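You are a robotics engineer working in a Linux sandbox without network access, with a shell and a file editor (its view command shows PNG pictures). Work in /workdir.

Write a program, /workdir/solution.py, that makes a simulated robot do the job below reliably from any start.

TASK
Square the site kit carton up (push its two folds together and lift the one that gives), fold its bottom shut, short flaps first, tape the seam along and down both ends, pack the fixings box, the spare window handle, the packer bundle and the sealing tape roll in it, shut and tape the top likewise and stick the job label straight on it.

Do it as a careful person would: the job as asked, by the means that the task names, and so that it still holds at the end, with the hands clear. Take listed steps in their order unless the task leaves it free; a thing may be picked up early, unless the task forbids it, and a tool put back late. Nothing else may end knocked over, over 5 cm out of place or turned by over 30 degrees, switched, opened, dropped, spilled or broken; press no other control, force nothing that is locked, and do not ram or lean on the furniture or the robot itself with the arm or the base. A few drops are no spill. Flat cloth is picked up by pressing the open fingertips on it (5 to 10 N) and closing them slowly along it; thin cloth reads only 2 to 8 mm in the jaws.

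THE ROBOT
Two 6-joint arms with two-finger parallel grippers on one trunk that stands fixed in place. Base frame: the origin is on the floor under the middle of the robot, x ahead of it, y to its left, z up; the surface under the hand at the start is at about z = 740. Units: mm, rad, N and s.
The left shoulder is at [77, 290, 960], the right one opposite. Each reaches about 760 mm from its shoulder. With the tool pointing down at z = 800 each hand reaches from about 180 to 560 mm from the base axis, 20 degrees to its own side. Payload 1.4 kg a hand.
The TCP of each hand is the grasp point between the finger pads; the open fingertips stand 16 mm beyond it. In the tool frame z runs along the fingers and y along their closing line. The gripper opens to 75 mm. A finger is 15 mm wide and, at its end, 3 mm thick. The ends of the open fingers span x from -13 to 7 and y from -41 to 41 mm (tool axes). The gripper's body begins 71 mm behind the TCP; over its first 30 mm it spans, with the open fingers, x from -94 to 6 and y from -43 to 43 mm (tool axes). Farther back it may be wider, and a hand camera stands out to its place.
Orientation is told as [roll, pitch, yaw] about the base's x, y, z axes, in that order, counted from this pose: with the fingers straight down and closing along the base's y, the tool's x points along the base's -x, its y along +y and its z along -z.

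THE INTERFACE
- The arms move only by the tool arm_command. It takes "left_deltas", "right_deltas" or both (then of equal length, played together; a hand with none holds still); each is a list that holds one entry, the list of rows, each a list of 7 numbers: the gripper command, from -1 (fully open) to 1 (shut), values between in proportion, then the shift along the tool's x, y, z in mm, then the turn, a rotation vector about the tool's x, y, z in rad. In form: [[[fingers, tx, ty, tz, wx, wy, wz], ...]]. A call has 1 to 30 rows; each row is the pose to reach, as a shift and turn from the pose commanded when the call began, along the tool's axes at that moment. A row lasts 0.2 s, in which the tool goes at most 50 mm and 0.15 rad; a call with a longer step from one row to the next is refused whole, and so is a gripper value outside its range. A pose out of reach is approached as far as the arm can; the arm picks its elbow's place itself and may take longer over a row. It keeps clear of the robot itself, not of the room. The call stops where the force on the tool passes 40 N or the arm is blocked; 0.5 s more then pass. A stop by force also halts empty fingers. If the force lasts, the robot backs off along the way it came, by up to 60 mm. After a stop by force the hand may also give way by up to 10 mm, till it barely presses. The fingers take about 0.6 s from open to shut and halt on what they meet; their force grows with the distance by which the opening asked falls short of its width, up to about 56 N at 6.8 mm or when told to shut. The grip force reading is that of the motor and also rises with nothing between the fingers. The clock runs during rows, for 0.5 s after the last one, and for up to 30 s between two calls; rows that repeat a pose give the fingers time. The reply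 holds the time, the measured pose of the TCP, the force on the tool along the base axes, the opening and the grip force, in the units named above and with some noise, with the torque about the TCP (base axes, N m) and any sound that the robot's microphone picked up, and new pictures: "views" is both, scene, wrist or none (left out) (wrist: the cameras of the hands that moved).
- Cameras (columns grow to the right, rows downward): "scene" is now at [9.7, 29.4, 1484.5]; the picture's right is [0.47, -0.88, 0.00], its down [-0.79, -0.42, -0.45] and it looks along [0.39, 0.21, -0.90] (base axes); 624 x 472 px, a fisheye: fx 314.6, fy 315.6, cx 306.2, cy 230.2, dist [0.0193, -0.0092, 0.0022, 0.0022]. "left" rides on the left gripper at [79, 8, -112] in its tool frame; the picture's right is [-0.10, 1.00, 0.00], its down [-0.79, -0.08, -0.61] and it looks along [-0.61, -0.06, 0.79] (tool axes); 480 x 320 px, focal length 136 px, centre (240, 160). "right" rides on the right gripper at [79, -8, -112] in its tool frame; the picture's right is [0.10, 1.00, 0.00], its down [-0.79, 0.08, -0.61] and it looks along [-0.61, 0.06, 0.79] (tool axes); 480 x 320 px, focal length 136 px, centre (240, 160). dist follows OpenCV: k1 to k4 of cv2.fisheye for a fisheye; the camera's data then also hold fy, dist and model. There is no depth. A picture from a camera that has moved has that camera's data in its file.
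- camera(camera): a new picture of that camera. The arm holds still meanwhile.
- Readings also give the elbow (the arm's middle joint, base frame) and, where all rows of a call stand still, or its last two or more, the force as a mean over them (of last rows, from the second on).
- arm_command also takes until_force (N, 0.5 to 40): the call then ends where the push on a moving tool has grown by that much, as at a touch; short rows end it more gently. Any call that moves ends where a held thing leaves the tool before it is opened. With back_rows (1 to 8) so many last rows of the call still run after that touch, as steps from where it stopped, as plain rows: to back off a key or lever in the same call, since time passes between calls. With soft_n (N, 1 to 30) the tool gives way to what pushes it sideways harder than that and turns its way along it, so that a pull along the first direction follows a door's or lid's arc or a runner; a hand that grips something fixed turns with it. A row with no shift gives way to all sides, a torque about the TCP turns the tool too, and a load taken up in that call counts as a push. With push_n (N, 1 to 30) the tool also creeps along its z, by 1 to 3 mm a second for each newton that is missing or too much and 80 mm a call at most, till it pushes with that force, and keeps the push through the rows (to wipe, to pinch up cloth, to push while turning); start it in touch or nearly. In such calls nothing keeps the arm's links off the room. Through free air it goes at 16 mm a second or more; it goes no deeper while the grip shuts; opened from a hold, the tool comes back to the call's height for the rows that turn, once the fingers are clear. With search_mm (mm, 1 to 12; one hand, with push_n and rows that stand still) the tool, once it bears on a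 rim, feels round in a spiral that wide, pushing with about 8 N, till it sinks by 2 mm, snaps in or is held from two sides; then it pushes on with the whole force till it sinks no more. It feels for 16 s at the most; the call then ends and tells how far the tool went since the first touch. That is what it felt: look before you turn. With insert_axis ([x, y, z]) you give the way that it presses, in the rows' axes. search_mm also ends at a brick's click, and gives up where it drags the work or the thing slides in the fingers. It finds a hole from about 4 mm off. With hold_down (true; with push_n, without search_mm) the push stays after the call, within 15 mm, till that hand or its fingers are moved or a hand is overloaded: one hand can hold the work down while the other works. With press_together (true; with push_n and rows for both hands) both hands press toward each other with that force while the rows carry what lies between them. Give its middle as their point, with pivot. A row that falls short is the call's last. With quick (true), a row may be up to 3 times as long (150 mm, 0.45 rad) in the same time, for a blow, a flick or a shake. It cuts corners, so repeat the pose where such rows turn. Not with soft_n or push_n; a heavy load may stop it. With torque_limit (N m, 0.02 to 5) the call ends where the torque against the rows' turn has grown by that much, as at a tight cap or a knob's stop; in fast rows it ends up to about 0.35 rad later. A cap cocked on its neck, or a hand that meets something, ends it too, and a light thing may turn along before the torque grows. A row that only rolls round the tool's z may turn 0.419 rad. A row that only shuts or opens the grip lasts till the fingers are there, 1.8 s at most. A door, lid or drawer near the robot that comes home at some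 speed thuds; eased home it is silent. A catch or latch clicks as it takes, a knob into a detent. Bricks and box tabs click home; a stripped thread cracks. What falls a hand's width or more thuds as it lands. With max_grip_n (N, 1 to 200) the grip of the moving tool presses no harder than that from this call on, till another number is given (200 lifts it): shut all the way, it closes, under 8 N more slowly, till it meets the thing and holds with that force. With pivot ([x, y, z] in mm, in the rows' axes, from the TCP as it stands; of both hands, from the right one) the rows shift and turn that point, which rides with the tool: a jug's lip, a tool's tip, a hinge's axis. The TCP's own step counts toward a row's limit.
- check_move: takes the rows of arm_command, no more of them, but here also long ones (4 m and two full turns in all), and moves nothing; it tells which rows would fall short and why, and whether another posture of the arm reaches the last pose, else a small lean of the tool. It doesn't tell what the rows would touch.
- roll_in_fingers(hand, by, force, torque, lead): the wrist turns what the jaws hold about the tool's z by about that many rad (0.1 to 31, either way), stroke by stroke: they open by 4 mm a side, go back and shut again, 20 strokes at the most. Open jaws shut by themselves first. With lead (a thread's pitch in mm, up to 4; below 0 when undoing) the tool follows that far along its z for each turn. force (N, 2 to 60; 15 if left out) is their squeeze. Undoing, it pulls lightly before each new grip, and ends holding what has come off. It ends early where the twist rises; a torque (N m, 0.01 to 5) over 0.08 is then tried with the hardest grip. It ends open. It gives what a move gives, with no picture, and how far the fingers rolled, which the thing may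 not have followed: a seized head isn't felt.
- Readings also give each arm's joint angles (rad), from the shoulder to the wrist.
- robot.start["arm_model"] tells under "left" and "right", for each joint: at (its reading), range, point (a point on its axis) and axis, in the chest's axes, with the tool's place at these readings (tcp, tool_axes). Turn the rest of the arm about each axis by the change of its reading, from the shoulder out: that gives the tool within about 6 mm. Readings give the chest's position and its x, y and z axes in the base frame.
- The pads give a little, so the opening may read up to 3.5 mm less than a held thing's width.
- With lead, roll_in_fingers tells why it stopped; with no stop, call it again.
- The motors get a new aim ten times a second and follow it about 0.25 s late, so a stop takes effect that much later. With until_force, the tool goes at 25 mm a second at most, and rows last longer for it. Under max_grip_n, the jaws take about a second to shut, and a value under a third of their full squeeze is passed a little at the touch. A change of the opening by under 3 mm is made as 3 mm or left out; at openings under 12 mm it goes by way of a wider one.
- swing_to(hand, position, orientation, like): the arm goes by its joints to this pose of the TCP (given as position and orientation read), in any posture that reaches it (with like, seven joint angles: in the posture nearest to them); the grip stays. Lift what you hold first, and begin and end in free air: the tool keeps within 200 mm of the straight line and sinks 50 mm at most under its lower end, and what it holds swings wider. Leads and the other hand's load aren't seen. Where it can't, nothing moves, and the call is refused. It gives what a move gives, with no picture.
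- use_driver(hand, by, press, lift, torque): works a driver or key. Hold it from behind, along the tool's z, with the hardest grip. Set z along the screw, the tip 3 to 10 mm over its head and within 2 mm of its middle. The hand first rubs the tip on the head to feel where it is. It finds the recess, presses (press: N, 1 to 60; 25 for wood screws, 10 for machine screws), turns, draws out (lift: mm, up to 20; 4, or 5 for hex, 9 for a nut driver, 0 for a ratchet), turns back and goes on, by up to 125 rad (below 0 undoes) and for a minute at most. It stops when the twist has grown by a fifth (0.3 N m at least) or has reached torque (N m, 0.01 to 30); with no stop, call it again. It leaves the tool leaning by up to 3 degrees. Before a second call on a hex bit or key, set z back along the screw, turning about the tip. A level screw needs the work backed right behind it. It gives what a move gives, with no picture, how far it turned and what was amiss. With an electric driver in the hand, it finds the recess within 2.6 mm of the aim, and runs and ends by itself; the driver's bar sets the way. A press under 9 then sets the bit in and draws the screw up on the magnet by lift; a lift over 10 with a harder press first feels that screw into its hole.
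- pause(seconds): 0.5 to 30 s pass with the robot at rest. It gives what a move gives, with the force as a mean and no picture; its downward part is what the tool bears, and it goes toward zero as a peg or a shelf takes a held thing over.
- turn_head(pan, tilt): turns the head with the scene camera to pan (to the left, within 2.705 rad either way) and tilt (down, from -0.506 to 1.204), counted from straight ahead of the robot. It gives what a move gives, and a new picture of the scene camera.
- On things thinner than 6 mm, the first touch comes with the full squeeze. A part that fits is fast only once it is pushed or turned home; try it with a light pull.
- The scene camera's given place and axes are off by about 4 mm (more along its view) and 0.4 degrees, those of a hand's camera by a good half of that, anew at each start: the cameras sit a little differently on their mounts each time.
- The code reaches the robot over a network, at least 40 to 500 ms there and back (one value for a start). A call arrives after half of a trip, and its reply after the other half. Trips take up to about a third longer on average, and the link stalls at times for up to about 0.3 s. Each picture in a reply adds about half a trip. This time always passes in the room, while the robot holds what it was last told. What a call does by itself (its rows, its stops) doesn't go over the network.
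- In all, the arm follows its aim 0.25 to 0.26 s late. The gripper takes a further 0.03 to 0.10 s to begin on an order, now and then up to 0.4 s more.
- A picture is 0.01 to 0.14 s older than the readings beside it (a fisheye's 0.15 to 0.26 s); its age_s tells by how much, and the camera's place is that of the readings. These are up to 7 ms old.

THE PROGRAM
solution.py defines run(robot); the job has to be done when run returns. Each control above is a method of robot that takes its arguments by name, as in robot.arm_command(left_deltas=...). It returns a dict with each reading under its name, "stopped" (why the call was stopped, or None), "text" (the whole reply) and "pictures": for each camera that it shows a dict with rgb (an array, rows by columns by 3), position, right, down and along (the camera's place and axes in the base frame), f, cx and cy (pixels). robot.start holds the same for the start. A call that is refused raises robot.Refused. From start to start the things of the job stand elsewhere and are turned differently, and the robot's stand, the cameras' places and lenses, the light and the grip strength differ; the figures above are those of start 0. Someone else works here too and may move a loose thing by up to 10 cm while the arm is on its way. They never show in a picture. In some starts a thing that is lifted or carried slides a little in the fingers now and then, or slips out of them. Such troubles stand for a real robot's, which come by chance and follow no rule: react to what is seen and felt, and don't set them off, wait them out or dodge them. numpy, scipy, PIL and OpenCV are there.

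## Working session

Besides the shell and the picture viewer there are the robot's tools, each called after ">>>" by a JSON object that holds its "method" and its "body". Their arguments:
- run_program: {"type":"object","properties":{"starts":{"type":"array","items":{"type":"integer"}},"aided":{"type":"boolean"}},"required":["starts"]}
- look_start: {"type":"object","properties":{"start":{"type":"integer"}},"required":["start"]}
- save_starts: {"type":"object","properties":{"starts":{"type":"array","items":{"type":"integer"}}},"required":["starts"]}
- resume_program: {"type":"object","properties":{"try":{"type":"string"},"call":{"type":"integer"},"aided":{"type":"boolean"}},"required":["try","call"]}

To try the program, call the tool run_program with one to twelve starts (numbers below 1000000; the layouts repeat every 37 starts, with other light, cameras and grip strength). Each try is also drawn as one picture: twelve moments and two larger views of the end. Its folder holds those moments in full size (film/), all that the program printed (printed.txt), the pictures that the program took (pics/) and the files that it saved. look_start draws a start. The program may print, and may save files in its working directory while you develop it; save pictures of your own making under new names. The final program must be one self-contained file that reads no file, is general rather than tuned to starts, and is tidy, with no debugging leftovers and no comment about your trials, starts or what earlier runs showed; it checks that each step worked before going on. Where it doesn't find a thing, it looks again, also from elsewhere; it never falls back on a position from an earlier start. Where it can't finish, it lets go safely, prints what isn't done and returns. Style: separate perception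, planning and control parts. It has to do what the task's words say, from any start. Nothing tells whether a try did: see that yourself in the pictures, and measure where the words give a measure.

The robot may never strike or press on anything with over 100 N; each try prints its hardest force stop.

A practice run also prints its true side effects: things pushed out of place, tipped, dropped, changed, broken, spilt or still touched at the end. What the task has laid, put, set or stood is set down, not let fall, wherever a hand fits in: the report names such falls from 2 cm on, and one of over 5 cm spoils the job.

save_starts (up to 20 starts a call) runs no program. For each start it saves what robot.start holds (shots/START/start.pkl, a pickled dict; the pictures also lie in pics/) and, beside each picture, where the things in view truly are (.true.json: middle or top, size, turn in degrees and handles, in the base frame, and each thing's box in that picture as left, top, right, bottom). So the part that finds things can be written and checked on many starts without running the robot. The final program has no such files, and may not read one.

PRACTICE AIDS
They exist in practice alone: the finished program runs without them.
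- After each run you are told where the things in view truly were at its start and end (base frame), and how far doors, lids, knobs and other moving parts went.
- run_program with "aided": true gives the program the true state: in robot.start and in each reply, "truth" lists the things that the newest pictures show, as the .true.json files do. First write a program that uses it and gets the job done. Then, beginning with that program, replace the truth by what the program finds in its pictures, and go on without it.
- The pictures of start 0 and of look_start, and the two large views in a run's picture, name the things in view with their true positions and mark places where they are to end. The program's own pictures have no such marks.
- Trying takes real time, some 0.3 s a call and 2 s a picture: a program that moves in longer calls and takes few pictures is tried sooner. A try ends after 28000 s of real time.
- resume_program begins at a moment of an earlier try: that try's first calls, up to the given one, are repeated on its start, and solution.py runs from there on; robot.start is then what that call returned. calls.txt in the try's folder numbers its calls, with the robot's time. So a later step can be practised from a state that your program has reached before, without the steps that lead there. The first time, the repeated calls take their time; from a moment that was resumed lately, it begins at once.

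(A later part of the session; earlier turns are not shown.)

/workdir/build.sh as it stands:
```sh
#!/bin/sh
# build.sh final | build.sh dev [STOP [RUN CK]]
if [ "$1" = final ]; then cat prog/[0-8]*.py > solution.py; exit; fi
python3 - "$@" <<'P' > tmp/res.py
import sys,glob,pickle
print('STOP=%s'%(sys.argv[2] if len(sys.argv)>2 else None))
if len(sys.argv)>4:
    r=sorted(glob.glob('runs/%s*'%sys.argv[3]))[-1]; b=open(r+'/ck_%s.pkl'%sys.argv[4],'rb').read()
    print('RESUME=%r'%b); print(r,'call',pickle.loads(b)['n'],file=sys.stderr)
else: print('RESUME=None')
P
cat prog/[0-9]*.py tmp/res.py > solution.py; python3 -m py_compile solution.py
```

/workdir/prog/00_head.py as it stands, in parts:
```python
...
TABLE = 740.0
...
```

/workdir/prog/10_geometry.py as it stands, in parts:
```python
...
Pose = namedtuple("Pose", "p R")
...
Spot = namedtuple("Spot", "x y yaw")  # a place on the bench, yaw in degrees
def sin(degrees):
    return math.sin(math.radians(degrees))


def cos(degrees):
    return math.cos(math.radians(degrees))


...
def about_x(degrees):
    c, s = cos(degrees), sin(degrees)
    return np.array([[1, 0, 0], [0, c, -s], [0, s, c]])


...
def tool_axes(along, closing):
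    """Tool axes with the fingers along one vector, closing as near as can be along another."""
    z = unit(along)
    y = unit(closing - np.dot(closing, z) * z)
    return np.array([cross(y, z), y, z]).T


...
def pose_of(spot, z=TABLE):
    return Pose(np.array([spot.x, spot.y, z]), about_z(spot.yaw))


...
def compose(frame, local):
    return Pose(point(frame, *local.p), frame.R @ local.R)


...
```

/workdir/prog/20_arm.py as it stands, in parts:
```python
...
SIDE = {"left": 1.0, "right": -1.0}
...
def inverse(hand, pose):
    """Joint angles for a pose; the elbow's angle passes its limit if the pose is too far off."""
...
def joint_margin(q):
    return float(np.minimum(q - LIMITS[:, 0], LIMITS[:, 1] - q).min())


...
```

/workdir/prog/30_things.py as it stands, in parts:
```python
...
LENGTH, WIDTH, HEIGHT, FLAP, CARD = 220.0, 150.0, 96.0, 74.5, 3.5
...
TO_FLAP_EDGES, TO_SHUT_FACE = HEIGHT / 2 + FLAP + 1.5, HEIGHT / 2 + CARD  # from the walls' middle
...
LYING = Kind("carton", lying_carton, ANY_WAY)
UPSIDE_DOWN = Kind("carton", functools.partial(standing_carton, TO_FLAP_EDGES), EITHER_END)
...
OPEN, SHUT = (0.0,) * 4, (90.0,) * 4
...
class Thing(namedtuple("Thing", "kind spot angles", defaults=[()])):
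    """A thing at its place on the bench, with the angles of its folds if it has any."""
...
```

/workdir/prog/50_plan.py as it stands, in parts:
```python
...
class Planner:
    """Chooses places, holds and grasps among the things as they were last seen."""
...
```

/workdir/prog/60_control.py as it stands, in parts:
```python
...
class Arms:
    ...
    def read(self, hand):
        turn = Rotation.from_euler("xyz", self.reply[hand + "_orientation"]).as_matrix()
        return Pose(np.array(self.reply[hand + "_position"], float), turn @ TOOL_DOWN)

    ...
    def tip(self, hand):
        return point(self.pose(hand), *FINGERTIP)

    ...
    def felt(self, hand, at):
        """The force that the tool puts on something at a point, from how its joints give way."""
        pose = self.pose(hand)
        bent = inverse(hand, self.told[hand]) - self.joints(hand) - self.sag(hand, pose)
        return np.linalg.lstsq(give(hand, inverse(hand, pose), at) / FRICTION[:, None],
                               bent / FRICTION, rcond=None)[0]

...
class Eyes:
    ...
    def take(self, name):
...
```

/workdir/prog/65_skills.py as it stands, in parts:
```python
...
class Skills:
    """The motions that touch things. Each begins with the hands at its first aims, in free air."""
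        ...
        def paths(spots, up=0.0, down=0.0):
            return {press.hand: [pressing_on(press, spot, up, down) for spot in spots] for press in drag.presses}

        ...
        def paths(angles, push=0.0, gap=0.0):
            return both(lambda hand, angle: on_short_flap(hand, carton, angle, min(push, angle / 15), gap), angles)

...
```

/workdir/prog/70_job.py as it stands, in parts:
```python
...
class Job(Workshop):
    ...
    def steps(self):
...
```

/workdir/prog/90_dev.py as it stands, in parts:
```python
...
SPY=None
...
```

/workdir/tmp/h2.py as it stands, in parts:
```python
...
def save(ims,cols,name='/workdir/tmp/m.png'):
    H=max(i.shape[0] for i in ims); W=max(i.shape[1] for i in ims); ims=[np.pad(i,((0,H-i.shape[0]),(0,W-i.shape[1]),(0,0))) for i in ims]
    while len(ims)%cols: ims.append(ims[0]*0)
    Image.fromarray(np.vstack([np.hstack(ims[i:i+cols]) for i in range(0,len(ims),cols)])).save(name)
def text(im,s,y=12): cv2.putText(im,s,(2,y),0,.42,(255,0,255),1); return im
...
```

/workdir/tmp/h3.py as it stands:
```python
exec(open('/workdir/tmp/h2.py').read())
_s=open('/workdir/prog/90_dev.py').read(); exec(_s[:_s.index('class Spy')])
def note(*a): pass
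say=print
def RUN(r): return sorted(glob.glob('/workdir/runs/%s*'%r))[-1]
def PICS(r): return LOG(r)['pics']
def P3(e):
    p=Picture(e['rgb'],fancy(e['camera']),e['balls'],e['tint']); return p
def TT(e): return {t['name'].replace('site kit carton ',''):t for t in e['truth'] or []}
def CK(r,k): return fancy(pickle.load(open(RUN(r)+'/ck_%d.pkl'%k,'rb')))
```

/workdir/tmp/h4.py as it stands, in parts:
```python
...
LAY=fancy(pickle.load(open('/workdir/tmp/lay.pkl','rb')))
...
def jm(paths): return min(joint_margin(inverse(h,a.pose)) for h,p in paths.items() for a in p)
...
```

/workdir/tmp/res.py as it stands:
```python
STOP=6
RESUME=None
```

View /workdir/runs/054_start3/film.png

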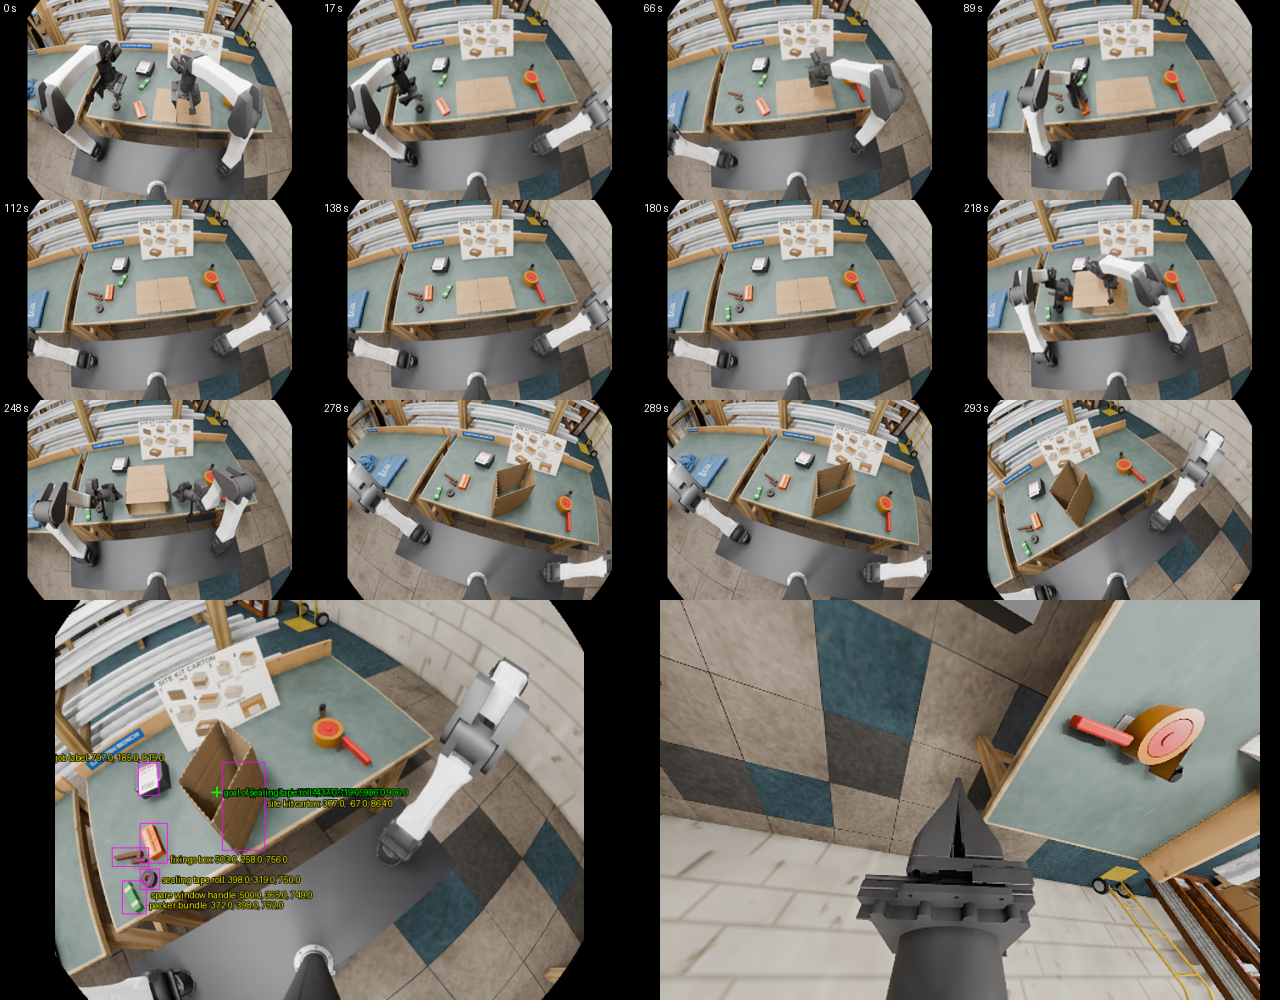

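```bash
cd /workdir && sed -n 1,58p runs/054_start3/notes.txt | cut -c1-220; ls runs | tail -40 | tr '\n' ' '
```

```text
#5 find carton 660 [456.5 -29.8 -90.1] [2.] 0.96762675 0.99 167
#5 find tape gun 660 [ 500.8 -460.6    3.3] [] 0.8514099 0.81 113
#5 find label feeder 660 [709.1 189.8  -9.9] [] 0.89322984 0.97 102
#5 find fixings box 660 [392.9 163.9  27.6] [] 0.92171156 1.00 50
#5 find window handle 660 [505.6 370.7  67.3] [] 0.94606864 0.89 45
#5 find packer bundle 660 [600.  167.2 -23.8] [] 0.8206388 0.81 36
#5 find sealing tape roll 660 [399.2 322.3   0. ] [] 0.7585592 1.00 26
#17 cal left 0.77 1789 [ 12.6  -6.2  33.8  26.   33.5 -72.4] [18.9 -2.2  0.7]
#29 cal right 0.72 1286 [  8.7 -12.   40.2  16.2   9.6 -41.7] [18.1  4.7  0.9]
#29 == 0 find the things cpu 7.11 clock 74.00
#30 find carton 0 [456.5 -29.9 -90.1] [2.] 1.00 0.98 167
#30 look [('leaf', [890.0, -185.0, 0.0]), ('cart', [456.0, -30.0, -90.0]), ('tape', [500.0, -461.0, 3.0]), ('labe', [709.0, 190.0, -10.0]), ('fixi', [393.0, 164.0, 27.0]), ('wind', [506.0, 371.0, 67.0]), ('pack', [600.0,
#32 confirm fixings box left [-0.6 -2.1 -0.2] [] 1.00 84
#36 grip fixings box 49.00 [-0.2 -0.5  0.5]
#45 set fixings box 49.00 [-0.2 -0.1  0.5]
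#49 find carton 0 [456.5 -29.9 -90.2] [2.] 1.00 0.99 167
#49 look [('leaf', [890.0, -185.0, 0.0]), ('cart', [456.0, -30.0, -90.0]), ('tape', [501.0, -461.0, 3.0]), ('labe', [709.0, 190.0, -10.0]), ('wind', [506.0, 371.0, 67.0]), ('pack', [600.0, 167.0, -25.0]), ('seal', [399.0
#52 confirm packer bundle left [ 1.5 -3.2 -1.1] [] 0.86 58
#57 grip packer bundle 0.00 [-0.8 -1.  -2. ]
#57 TROUBLE the packer bundle is not in the jaws
#60 find carton 0 [456.4 -29.9 -90.1] [2.] 1.00 0.99 167
#60 find packer bundle 130 [505.  134.1 -27.7] [] 0.7940372 0.84 38
#60 look [('leaf', [890.0, -185.0, 0.0]), ('cart', [456.0, -30.0, -90.0]), ('tape', [501.0, -460.0, 3.0]), ('labe', [709.0, 190.0, -10.0]), ('wind', [506.0, 371.0, 67.0]), ('pack', [505.0, 134.0, -28.0]), ('seal', [399.0
#63 confirm packer bundle left [ 3.6 -3.1  0.5] [] 0.84 67
#69 grip packer bundle 28.10 [ 0.8 -0.4 -2.1]
#77 set packer bundle 28.10 [-0.2  0.3 -1.4]
#81 find carton 0 [456.5 -29.8 -90.1] [2.] 1.00 0.99 167
#81 look [('leaf', [890.0, -185.0, 0.0]), ('cart', [456.0, -30.0, -90.0]), ('tape', [501.0, -460.0, 3.0]), ('labe', [709.0, 190.0, -10.0]), ('wind', [506.0, 371.0, 67.0]), ('seal', [399.0, 322.0, 0.0]), ('fixi', [506.0, 
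#81 == 1 make room cpu 1.84 clock 179.20
#82 find carton 0 [456.5 -29.8 -90.2] [2.] 1.00 0.98 167
#82 look [('leaf', [890.0, -185.0, 0.0]), ('cart', [456.0, -30.0, -90.0]), ('tape', [501.0, -460.0, 3.0]), ('labe', [709.0, 190.0, -10.0]), ('wind', [506.0, 371.0, 67.0]), ('seal', [399.0, 322.0, 0.0]), ('fixi', [506.0, 
#86 confirm carton None [-0.1 -0.   0. ] [2.] 0.98 167
#87 follow {'left': [-6.0, 6.0, -2.0], 'right': [-1.0, -4.0, 0.0]}
#88 follow {'left': [-4.0, 8.0, 1.0], 'right': [-2.0, -6.0, -3.0]}
#88 folds {'left': array([-107.8,   -4.1,    0.1]), 'right': array([256.4,  -2.4,  -0.1])}
#89 follow {'left': [-1.0, -4.0, 2.0], 'right': [-0.0, 5.0, 1.0]}
#90 follow {'left': [1.0, 6.0, -2.0], 'right': [-2.0, -17.0, -4.0]}
#91 follow {'left': [1.0, 7.0, -1.0], 'right': [-4.0, 14.0, -11.0]}
#93 follow {'left': [-3.0, -1.0, -7.0], 'right': [-4.0, -8.0, 1.0]}
#94 follow {'right': [-2.0, 3.0, -10.0]}
#97 find carton 0 [455.2  -4.7 -92.5] [92.1] 1.00 0.90 163
#97 find carton 0 [453.1 -29.7 -92.4] [2.] 1.00 0.17 167
#97 find carton 0 [453.2 -29.7 -92.3] [32.1] 1.00 0.17 170
#97 find carton 0 [453.7 -29.7 -92. ] [65.7] 1.00 0.18 164
#97 look [('leaf', [890.0, -185.0, 0.0]), ('cart', [455.0, -5.0, -92.0]), ('tape', [501.0, -460.0, 4.0]), ('labe', [709.0, 190.0, -10.0]), ('wind', [506.0, 370.0, 67.0]), ('seal', [399.0, 322.0, 0.0]), ('fixi', [506.0, 2
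#97 == 2 square the carton up cpu 0.71 clock 235.70
#98 find carton 0 [455.9   4.  -92.3] [88.7] 1.00 0.98 162
#98 look [('leaf', [890.0, -185.0, 0.0]), ('cart', [456.0, 4.0, -92.0]), ('tape', [501.0, -460.0, 3.0]), ('labe', [709.0, 190.0, -10.0]), ('wind', [505.0, 370.0, 67.0]), ('seal', [399.0, 322.0, 0.0]), ('fixi', [506.0, 26
#98 shift 1.20 [420 -40 -88] {'left': 45, 'right': 30}
#101 confirm carton None [ 0.2  1.1 -0. ] [88.4] 0.97 162
#102 follow {'left': [-2.0, -3.0, 4.0], 'right': [-3.0, 2.0, 1.0]}
#102 spread -5.58
#103 follow {'left': [-3.0, -3.0, 2.0], 'right': [3.0, 5.0, 2.0]}
#103 spread -7.76
#104 follow {'left': [-1.0, -24.0, 19.0], 'right': [-7.0, 30.0, 20.0]}
#104 spread -54.82
#105 follow {'left': [-1.0, -25.0, 19.0], 'right': [-7.0, 29.0, 20.0]}
#105 spread -54.50
028_start3 029_start3 030_start3 031_start3 032_start3 033_start3 034_start3 035_start14 035_start24 035_start57 036_start3 037_start3 038_start3 039_start3 040_start3 041_start3 042_start3 043_start3 044_start3 045_start3 046_start3 047_start3 048_start3 049_start3 050_start41 050_start45 050_start47 050_start52 050_start60 050_start65 052_start105 052_start106 052_start107 052_start108 052_start118 052_start119 052_start128 052_start132 053_start3 054_start3 
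```

```bash
cd /workdir && cat > prog/95_exp.py <<'E'
TRIES=1
def dev_steps(job): return job.steps()
_follow=Skills.follow
def follow(self,paths,step=6.0,stay=0):
    n=max(len(p) for p in paths.values())
    for k in range(n):
        m=_follow(self,{h:[p[min(k,len(p)-1)]] for h,p in paths.items()},step,stay if k==n-1 else 0)
        if n>3:
            SPY.job.eyes.take('scene'); note('F',{h:self.arms.felt(h,self.arms.tip(h)) for h in SIDE})
    return m
Skills.follow=follow
E
./build.sh dev 3 054 2; python3 - <<'E'
exec(open('/workdir/tmp/h3.py').read())
P=PICS('054')
e=P[-6]
for t in e['truth']:
    if 'carton' in t['name']: print(t)
E
```

```text
{'name': 'site kit carton', 'centre': [377.0, -67.0, 864.0], 'size': [220.0, 96.0, 4.0], 'yaw': -51.0, 'tilt': 90, 'foot_top_z': [816.0, 912.0]}
{'name': 'site kit carton inside', 'top': [437.0, -19.0, 906.0], 'size': [208.0, 138.0], 'yaw': -51.0}runs/054_start3 call 97
```

>>> {"method": "resume_program", "body": {"try": "054_start3", "call": 97, "aided": true}}

```text
start 3: the program ran to its end; ended at 293 s after 53 calls; force stops 0; side effects: none; picture: runs/055_start3/film.png
truly, at the start (base frame, mm): fixings box middle [391.0, 160.0, 756.0], turned 27.0 degrees; site kit carton inside top [413.0, -34.0, 818.0], turned -91.0 degrees; spare window handle middle [500.0, 365.0, 749.0], turned 68.0 degrees; packer bundle middle [597.0, 163.0, 752.0], turned 154.0 degrees; sealing tape roll middle [398.0, 319.0, 750.0], turned -102.0 degrees; job label middle [707.0, 185.0, 815.0], turned -100.0 degrees; site kit carton front bottom flap middle [369.0, -33.0, 742.0], turned to 0.0 degrees (shut 90.0, open 0.0); site kit carton left bottom flap middle [373.0, 2.0, 748.0], turned to 0.0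 degrees (shut 90.0, open 0.0); site kit carton back bottom flap middle [367.0, -183.0, 751.0], turned to 0.0 degrees (shut 90.0, open 0.0); site kit carton left wall middle [456.0, 1.0, 748.0], turned to 2.0 degrees (shut 90.0, open 0.0); site kit carton back wall middle [453.0, -184.0, 751.0], turned to 178.0 degrees (shut 90.0, open 0.0); site kit carton front top flap middle [541.0, -35.0, 742.0], turned to 0.0 degrees (shut 90.0, open 0.0); site kit carton left top flap middle [538.0, 0.0, 748.0], turned to 0.0 degrees (shut 90.0, open 0.0); site kit carton back top flap middle [540.0, -185.0, 751.0], turned to 0.0 degrees (shut 90.0, open 0.0)
truly, at the end (base frame, mm): site kit carton middle [336.0, -43.0, 864.0], turned -81.0 degrees; fixings box middle [503.0, 258.0, 756.0], turned 2.0 degrees; site kit carton inside top [411.0, -31.0, 906.0], turned -81.0 degrees; spare window handle middle [500.0, 365.0, 749.0], turned 68.0 degrees; packer bundle middle [372.0, 398.0, 752.0], turned -171.0 degrees; sealing tape roll middle [398.0, 319.0, 750.0], turned -102.0 degrees; job label middle [707.0, 185.0, 815.0], turned -100.0 degrees
truly, parts that move: site kit carton front bottom flap turns from 90 (shut) to 0 (open) degrees: 0 at the start, 0 to 0.7 on the way, 0.7 at the end; site kit carton left bottom flap turns from 90 (shut) to 0 (open) degrees: 0 at the start, 0 to 0 on the way, 0 at the end; site kit carton back bottom flap turns from 90 (shut) to 0 (open) degrees: 0 at the start, 0 to 0 on the way, 0 at the end; site kit carton left wall turns from 90 (shut) to 0 (open) degrees: 2 at the start, 2 to 135 on the way, 80.9 at the end; site kit carton back wall turns from 90 (shut) to 0 (open) degrees: 178 at the start, 45 to 178 on the way, 99.1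 at the end; site kit carton front top flap turns from 90 (shut) to 0 (open) degrees: 0 at the start, 0 to 0.2 on the way, 0.2 at the end; site kit carton left top flap turns from 90 (shut) to 0 (open) degrees: 0 at the start, 0 to 0.4 on the way, 0.4 at the end; site kit carton back top flap turns from 90 (shut) to 0 (open) degrees: 0 at the start, 0 to 0 on the way, 0 at the end
#150 ended after 3 turn its bottom up
```

```bash
cd /workdir && grep -v " find \| look " runs/055_start3/notes.txt | cut -c1-160 | awk 'NR<=75' | sed 's/array//g' | paste - - | cut -c1-220; python3 - <<'E'
exec(open('/workdir/tmp/h3.py').read())
P=PICS('055')
ims=[]
for e in P[2:23:2]:
    T=TT(e); c=T.get('site kit carton')
    print(e['n'],c and (c['centre'],c['tilt']),[t for k,t in T.items() if 'left wall' in k][:1])
    ims.append(text(cv2.resize(np.ascontiguousarray(e['rgb'][90:330,170:450]),None,fx=1.2,fy=1.2),str(e['n'])))
save(ims,4)
E
```

```text
#98 shift 1.20 [420 -40 -88] {'left': 45, 'right': 30}	#101 confirm carton None [0.3 1.6 0. ] [88.3] 0.96 162
#102 follow {'left': [-1.0, -0.0, 3.0], 'right': [-4.0, -2.0, -0.0]}	#103 follow {'left': [-2.0, -3.0, 3.0], 'right': [-3.0, 2.0, 2.0]}
#103 spread -5.37	#104 follow {'left': [-2.0, -3.0, 3.0], 'right': [-3.0, 2.0, 2.0]}
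#105 F {'left': ([-0.2, -8. , -0.5]), 'right': ([ 0.7,  8.3, -0.6])}	#106 follow {'left': [-7.0, -3.0, -6.0], 'right': [-2.0, 3.0, 1.0]}
#107 F {'left': ([-0.8, -6.7,  1.3]), 'right': ([ 0.1,  7.8, -0.1])}	#108 follow {'left': [-8.0, -3.0, -6.0], 'right': [3.0, 3.0, 5.0]}
#109 F {'left': ([-0.9, -6.7,  1.8]), 'right': ([-1. ,  7. ,  0.7])}	#110 follow {'left': [-6.0, -2.0, -6.0], 'right': [4.0, 5.0, 6.0]}
#111 F {'left': ([-1. , -6.8,  1.6]), 'right': ([-2.9,  5.2,  2.3])}	#112 follow {'left': [-6.0, -2.0, -7.0], 'right': [4.0, 6.0, 5.0]}
#113 F {'left': ([-0.7, -7. ,  1.8]), 'right': ([-4.4,  3.4,  3.8])}	#114 follow {'left': [-6.0, -3.0, -5.0], 'right': [4.0, 5.0, 3.0]}
#115 F {'left': ([-0.4, -6.9,  2.1]), 'right': ([-4.1,  3.7,  3.8])}	#116 follow {'left': [-4.0, -2.0, 1.0], 'right': [2.0, 5.0, 1.0]}
#117 F {'left': ([-0.3, -7.6,  1.2]), 'right': ([-3.4,  4.1,  3.2])}	#117 spread -7.51
#118 follow {'left': [-4.0, -2.0, 1.0], 'right': [2.0, 5.0, 1.0]}	#119 F {'left': ([-0.3, -7.7,  1.1]), 'right': ([-3.3,  4.2,  3.2])}
#120 follow {'left': [-3.0, -3.0, 3.0], 'right': [4.0, 5.0, 5.0]}	#121 F {'left': ([-0. , -8. ,  0.4]), 'right': ([-2.3,  5.5,  2.1])}
#122 follow {'left': [-4.0, -3.0, 4.0], 'right': [3.0, 6.0, 8.0]}	#123 F {'left': ([-0.3, -7.8,  0.3]), 'right': ([-1.6,  6.1,  1.2])}
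#124 follow {'left': [-4.0, -3.0, 4.0], 'right': [2.0, 6.0, 6.0]}	#125 F {'left': ([-0.1, -7.7,  0.9]), 'right': ([-1.3,  6. ,  2.1])}
#126 follow {'left': [-3.0, -3.0, 4.0], 'right': [2.0, 7.0, 5.0]}	#127 F {'left': ([ 0.1, -8. ,  0.6]), 'right': ([-1.7,  5.7,  1.8])}
#128 follow {'left': [-3.0, -3.0, 5.0], 'right': [2.0, 6.0, 6.0]}	#129 F {'left': ([ 0.3, -7.8,  0.9]), 'right': ([-1.2,  6.3,  1.7])}
#130 follow {'left': [-2.0, -3.0, 6.0], 'right': [2.0, 6.0, 5.0]}	#131 F {'left': ([ 0.3, -7.9,  0.9]), 'right': ([-1.2,  6.3,  1.8])}
#131 spread -9.15	#132 follow {'left': [-2.0, -3.0, 6.0], 'right': [2.0, 6.0, 5.0]}
#133 F {'left': ([ 0.3, -7.8,  0.9]), 'right': ([-1.2,  6.2,  1.8])}	#134 follow {'left': [-2.0, -3.0, 6.0], 'right': [2.0, 7.0, 5.0]}
#135 F {'left': ([ 0.6, -8.3,  0.2]), 'right': ([-1.6,  5.9,  1.9])}	#136 follow {'left': [-3.0, -3.0, 8.0], 'right': [2.0, 6.0, 7.0]}
#137 F {'left': ([ 0.9, -8.4,  0.1]), 'right': ([-0.8,  6.6,  1.4])}	#138 follow {'left': [-3.0, -3.0, 11.0], 'right': [3.0, 6.0, 10.0]}
#139 F {'left': ([ 1. , -8.8, -0.2]), 'right': ([-0.5,  7.2,  0.8])}	#140 follow {'left': [-3.0, -3.0, 11.0], 'right': [3.0, 6.0, 8.0]}
#141 F {'left': ([ 1. , -8.6, -0.1]), 'right': ([-0.7,  6.9,  1.2])}	#142 follow {'left': [-3.0, -4.0, 8.0], 'right': [3.0, 6.0, 6.0]}
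#143 F {'left': ([ 0.9, -8.2, -0.7]), 'right': ([-0.8,  6.8,  0.3])}	#144 follow {'left': [-2.0, -4.0, 6.0], 'right': [3.0, 5.0, 4.0]}
#145 F {'left': ([ 0.8, -8. , -1.4]), 'right': ([-0.4,  6.9, -0.3])}	#145 spread -8.76
#146 follow {'left': [-1.0, 0.0, 0.0], 'right': [1.0, 0.0, -1.0]}	#147 follow {'left': [3.0, -3.0, -0.0], 'right': [-1.0, 1.0, 1.0]}
#150 == 3 turn its bottom up cpu 2.57 clock 292.90	#150 ended after 3 turn its bottom up
105 ([455.0, 2.0, 742.0], 0) [{'name': 'site kit carton left wall', 'centre': [459.0, 111.0, 819.0], 'moves': 'turns', 'axis': [-1.0, 0.04, 0.0], 'pivot': [459.0, 106.0, 894.0], 'now': 87.4, 'shut_open': [90.0, 0.0]}]
109 ([447.0, 5.0, 759.0], 6) [{'name': 'site kit carton left wall', 'centre': [453.0, 113.0, 828.0], 'moves': 'turns', 'axis': [-1.0, 0.0, 0.08], 'pivot': [459.0, 107.0, 903.0], 'now': 82.9, 'shut_open': [90.0, 0.0]}]
113 ([435.0, 0.0, 779.0], 14) [{'name': 'site kit carton left wall', 'centre': [451.0, 108.0, 845.0], 'moves': 'turns', 'axis': [-0.97, 0.0, 0.23], 'pivot': [468.0, 102.0, 918.0], 'now': 82.1, 'shut_open': [90.0, 0.0]}]
117 ([413.0, -4.0, 803.0], 28) [{'name': 'site kit carton left wall', 'centre': [446.0, 101.0, 867.0], 'moves': 'turns', 'axis': [-0.88, 0.0, 0.47], 'pivot': [481.0, 92.0, 933.0], 'now': 82.1, 'shut_open': [90.0, 0.0]}]
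121 ([396.0, -11.0, 825.0], 39) [{'name': 'site kit carton left wall', 'centre': [441.0, 95.0, 879.0], 'moves': 'turns', 'axis': [-0.77, 0.0, 0.63], 'pivot': [488.0, 88.0, 937.0], 'now': 82.1, 'shut_open': [90.0, 0.0]}]
125 ([335.0, -23.0, 905.0], 92) [{'name': 'site kit carton left wall', 'centre': [401.0, 84.0, 896.0], 'moves': 'turns', 'axis': [0.03, 0.06, 1.0], 'pivot': [476.0, 79.0, 894.0], 'now': 81.2, 'shut_open': [90.0, 0.0]}]
129 ([337.0, -32.0, 904.0], 91) [{'name': 'site kit carton left wall', 'centre': [401.0, 76.0, 898.0], 'moves': 'turns', 'axis': [0.01, 0.04, 1.0], 'pivot': [475.0, 71.0, 898.0], 'now': 81.0, 'shut_open': [90.0, 0.0]}]
133 ([335.0, -37.0, 908.0], 94) [{'name': 'site kit carton left wall', 'centre': [399.0, 72.0, 900.0], 'moves': 'turns', 'axis': [0.06, 0.03, 1.0], 'pivot': [473.0, 67.0, 896.0], 'now': 81.0, 'shut_open': [90.0, 0.0]}]
137 ([335.0, -41.0, 903.0], 93) [{'name': 'site kit carton left wall', 'centre': [398.0, 68.0, 897.0], 'moves': 'turns', 'axis': [0.06, 0.03, 1.0], 'pivot': [472.0, 65.0, 893.0], 'now': 81.0, 'shut_open': [90.0, 0.0]}]
141 ([336.0, -41.0, 891.0], 93) [{'name': 'site kit carton left wall', 'centre': [398.0, 68.0, 886.0], 'moves': 'turns', 'axis': [0.04, 0.03, 1.0], 'pivot': [473.0, 65.0, 883.0], 'now': 81.0, 'shut_open': [90.0, 0.0]}]
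145 ([337.0, -41.0, 874.0], 92) [{'name': 'site kit carton left wall', 'centre': [400.0, 68.0, 869.0], 'moves': 'turns', 'axis': [0.03, 0.02, 1.0], 'pivot': [475.0, 64.0, 866.0], 'now': 81.0, 'shut_open': [90.0, 0.0]}]
```

View /workdir/tmp/m.png

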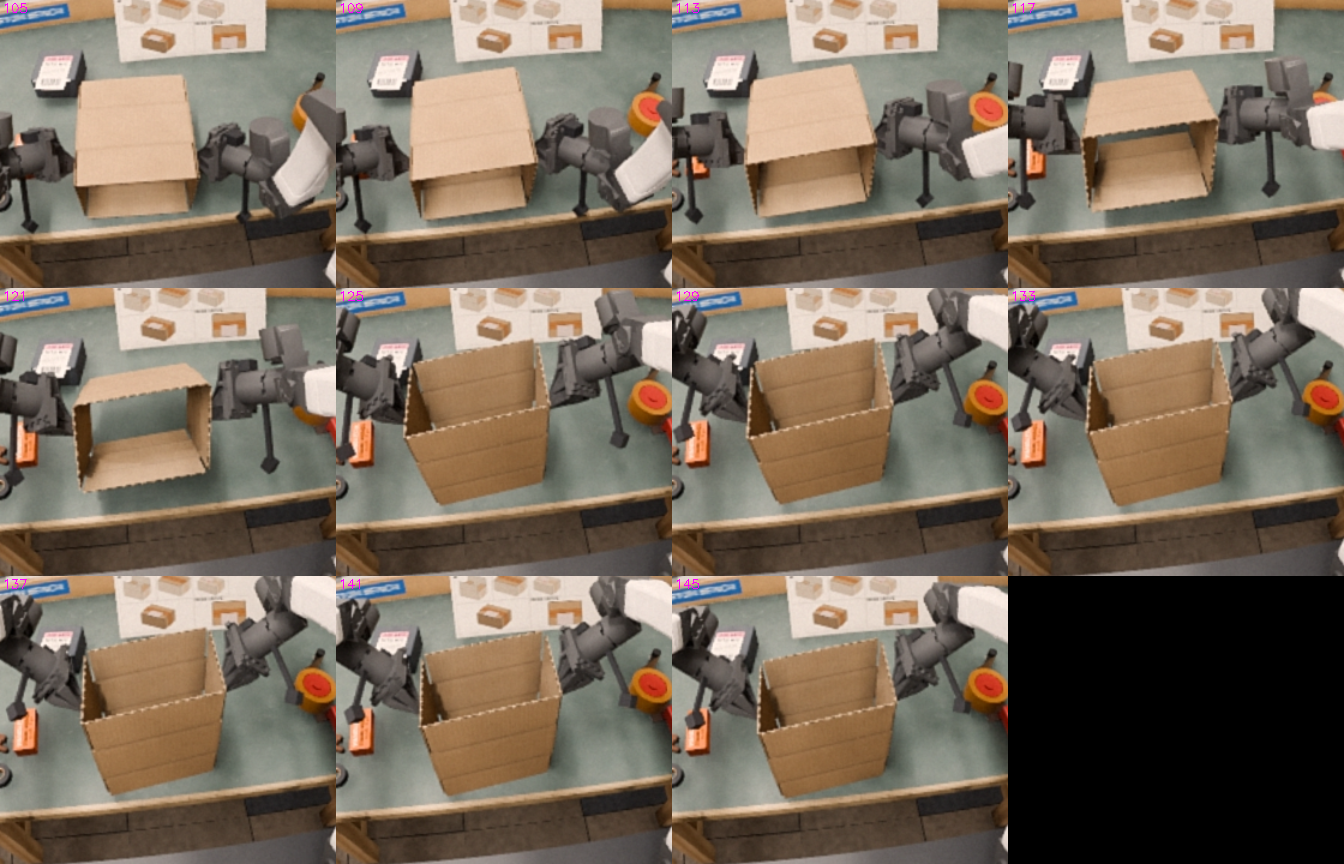

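```bash
cd /workdir
cat > tmp/fh.py <<'E'
exec(open('/workdir/tmp/h4.py').read())
def body(lying):
    a=lying.angles[0]
    return compose(lying.frame,Pose(np.array([WIDTH*cos(a),0,CARD+WIDTH*sin(a)-WIDTH/2]),about_x(90)))
def grasp(u,psi,roll,tilt=0,depth=14):
    return Pose(np.array([u,WIDTH/2+CARD/2,HEIGHT/2+FLAP-depth]),about_x(-tilt)@tool_axes((sin(psi),0,-cos(psi)),roll*Y))
for sp in [Spot(456,0,-92),Spot(400,-40,-90),Spot(400,-100,-80),Spot(480,-100,-100),Spot(420,-60,-70),Spot(500,0,-90)]:
    L=Thing(LYING,sp,(90.,)); print(sp)
    for hand in SIDE:
      for roll in (1,-1):
        o=''
        for psi in range(-75,76,15):
            t=next((t for t in range(0,60,4) if joint_margin(inverse(hand,compose(body(L),grasp(0,psi,roll,t))))>0.1),None)
            o+=' %4s'%t
        print('  ',hand,roll,o)
print('end')
for sp in [Spot(400,0,-20),Spot(400,-60,-20),Spot(440,60,-20),Spot(420,-40,-62)]:
    print(sp)
    for hand in SIDE:
      for roll in (1,-1):
        print('  ',hand,roll,''.join(' %4d'%(100*joint_margin(inverse(hand,compose(pose_of(sp,TABLE+TO_FLAP_EDGES+15),grasp(0,psi,roll))))) for psi in range(-75,76,15)))
P=Planner(LAY[3][0],LAY[3][1]) if isinstance(LAY[3],tuple) else None
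print(type(LAY[3]))
for yaw in (-14,-24,-34,-45):
  print(yaw)
  for x in (375,405,435,465):
    o=''
    for y in range(-160,161,40):
        c=Thing(UPSIDE_DOWN,Spot(x,y,yaw),OPEN)
        o+='  %3d/%3d/%3d'%tuple(100*jm(f(c)) for f in (short_flap_paths,long_flap_paths,taping_paths))
    print(x,o)
E
python3 tmp/fh.py
```

```text
Spot(x=456, y=0, yaw=-92)
   left 1  None None None   16    4    4    8   12   16   24   32
   left -1  None None None None None    8   12   16   20   24   24
   right 1    32   24   20   16   12    8 None None None None None
   right -1    32   24   16   12    4    4    8 None None None None
Spot(x=400, y=-40, yaw=-90)
   left 1  None None None None    8    0    4    8   16   24   36
   left -1  None None None None None    4    8   16   24 None None
   right 1  None   36   36 None None None None None None None None
   right -1    44   40   28   16    8    4    8   24 None None None
Spot(x=400, y=-100, yaw=-80)
   left 1  None None None None None    8    0    0    4   12   24
   left -1  None None None None None None    4    8   12   20 None
   right 1    12   20   36   44   44 None None None None None None
   right -1    32   44   44   40   32   12    4   12   20 None None
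Spot(x=480, y=-100, yaw=-100)
   left 1  None None None   12    0    0    4    8   12   12   16
   left -1  None None None None    4    4    8    8   12    8    0
   right 1    36   28   24   20   16    8 None None None None None
   right -1    36   28   20   16    8    4    8   20 None None None
Spot(x=420, y=-60, yaw=-70)
   left 1  None None None None None   32    4    0    4    8   24
   left -1  None None None None None None None    4   12   20 None
   right 1    32   12   16   24   32   32   24    8 None None None
   right -1  None   20   32   32   28   16    8    4   12 None None
Spot(x=500, y=0, yaw=-90)
   left 1  None None None   12    0    4    4   12   16   20   24
   left -1  None None None None    4    8   12   16   16   16   12
   right 1    12   16   16   16   12    8    4 None None None None
   right -1    24   20   16   12    4    4    0   12 None None None
end
Spot(x=400, y=0, yaw=-20)
   left 1  -116 -100  -83  -66  -49  -32   26   69  110   89   62
   left -1  -130 -113  -96  -91  -88  -85  -83  -83  -85  -91  -99
   right 1  -104  -89  -83  -74  -65  -54  -43  -32  -20   38   26
   right -1  -116  -89  -75  -63  -51  -38  -26    5   28   27   13
Spot(x=400, y=-60, yaw=-20)
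   left 1  -116 -100  -92  -79  -61  -39    9   61  105  105   78
   left -1  -128 -111  -93  -83  -77  -73  -70  -70  -74  -82  -94
   right 1  -107  -85  -69  -60  -50  -38  -25   14   41   54   29
   right -1  -120  -95  -74  -58  -44  -31    9   17   19   15   -5
Spot(x=440, y=60, yaw=-20)
   left 1  -116 -100  -83  -69  -51  -31   24   69  112   90   63
   left -1  -130 -113 -105 -104 -104 -103 -103 -103 -103 -104 -106
   right 1  -126 -121 -114 -106  -96  -86  -75  -64  -52  -40  -24
   right -1  -125 -117 -106  -94  -82  -70  -59  -48  -38  -28    7
Spot(x=420, y=-40, yaw=-62)
   left 1  -129 -126 -117 -104  -86  -64  -40   23   84  102   92
   left -1  -126 -113  -98  -79  -63  -57  -54  -55  -60  -71  -88
   right 1   -60  -38  -36  -37  -40  -43  -47  -52  -57  -67  -99
   right -1   -66  -41  -41  -43  -45  -48  -51  -54  -57  -62  -89
<class 'dict'>
-14
375    24/ 32/ 20   34/ 62/ 22   40/ 66/ 27   40/ 67/ 35   28/ 63/ 46   -8/ 58/ 55  -27/ 52/ 44  -37/ 40/ 26  -48/ 26/-20
405    20/ 13/-22   24/ 56/ 18   20/ 65/ 26    0/ 64/ 34  -24/ 61/ 34  -31/ 57/ 25  -39/ 46/  5  -48/ 33/-23  -59/ 20/-31
435   -23/-21/-33  -24/ 42/-26  -27/ 61/-22  -31/ 60/-21  -36/ 58/-21  -43/ 49/-24  -51/ 37/-29  -60/ 24/-35  -70/ 11/-42
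465   -36/-28/-45  -37/ 21/-38  -40/ 44/-34  -44/ 53/-33  -49/ 46/-34  -55/ 37/-36  -63/ 25/-41  -72/ 13/-46  -81/  0/-53
-24
375    40/ 52/ 25   51/ 59/ 31   55/ 59/ 41   56/ 56/ 52   56/ 47/ 66   42/ 37/ 74   15/ 26/ 76  -25/ 15/ 65  -35/  3/ 50
405    38/ 18/ 24   43/ 41/ 30   45/ 48/ 40   43/ 43/ 51   28/ 35/ 64   -3/ 26/ 65  -26/ 16/ 56  -36/  5/ 43  -46/ -6/ 21
435    24/-27/ 24   23/-20/ 30   14/ 17/ 40   -8/ 26/ 51  -24/ 20/ 48  -30/ 12/ 41  -38/  2/ 28  -47/ -8/  4  -57/-21/-24
465   -26/-41/-23  -26/-34/  0  -28/-29/ 14  -32/-25/ 17  -37/-22/ 11  -43/-21/ -7  -50/-27/-23  -59/-36/-29  -68/-43/-36
-34
375    55/-24/ 37   64/ 10/ 47   67/ 22/ 60   69/ 19/ 64   69/ 14/ 66   67/  6/ 67   51/ -1/ 67   25/ -9/ 68  -23/-18/ 56
405    50/-37/ 35   58/-30/ 46   60/-23/ 59   61/ -7/ 70   58/ -6/ 74   43/-11/ 74   19/-17/ 74  -23/-26/ 74  -34/-35/ 58
435    39/-50/ 35   48/-43/ 46   50/-37/ 59   42/-33/ 70   28/-29/ 78    0/-33/ 74  -26/-41/ 66  -34/-48/ 54  -44/-55/ 37
465    10/-64/ 37   18/-57/ 48   10/-51/ 61  -19/-47/ 62  -24/-44/ 59  -30/-41/ 53  -38/-40/ 42  -46/-47/ 26  -56/-53/-15
-45
375    60/-49/ 50   69/-41/ 51   76/-33/ 52   79/-30/ 52   75/-38/ 53   70/-37/ 53   67/-37/ 54   54/-40/ 21   18/-46/-32
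405    54/-62/ 54   65/-54/ 60   72/-47/ 60   74/-41/ 60   74/-39/ 60   70/-46/ 59   55/-53/ 59   30/-59/ 24  -23/-65/-31
435    45/-75/ 55   59/-68/ 68   66/-61/ 68   67/-55/ 67   60/-50/ 66   47/-47/ 66   25/-53/ 65  -21/-58/ 24  -33/-63/-31
465    19/-89/ 57   52/-81/ 69   51/-75/ 76   44/-69/ 74   31/-65/ 73    8/-61/ 72  -24/-59/ 65  -33/-58/ 20  -43/-62/-32
```

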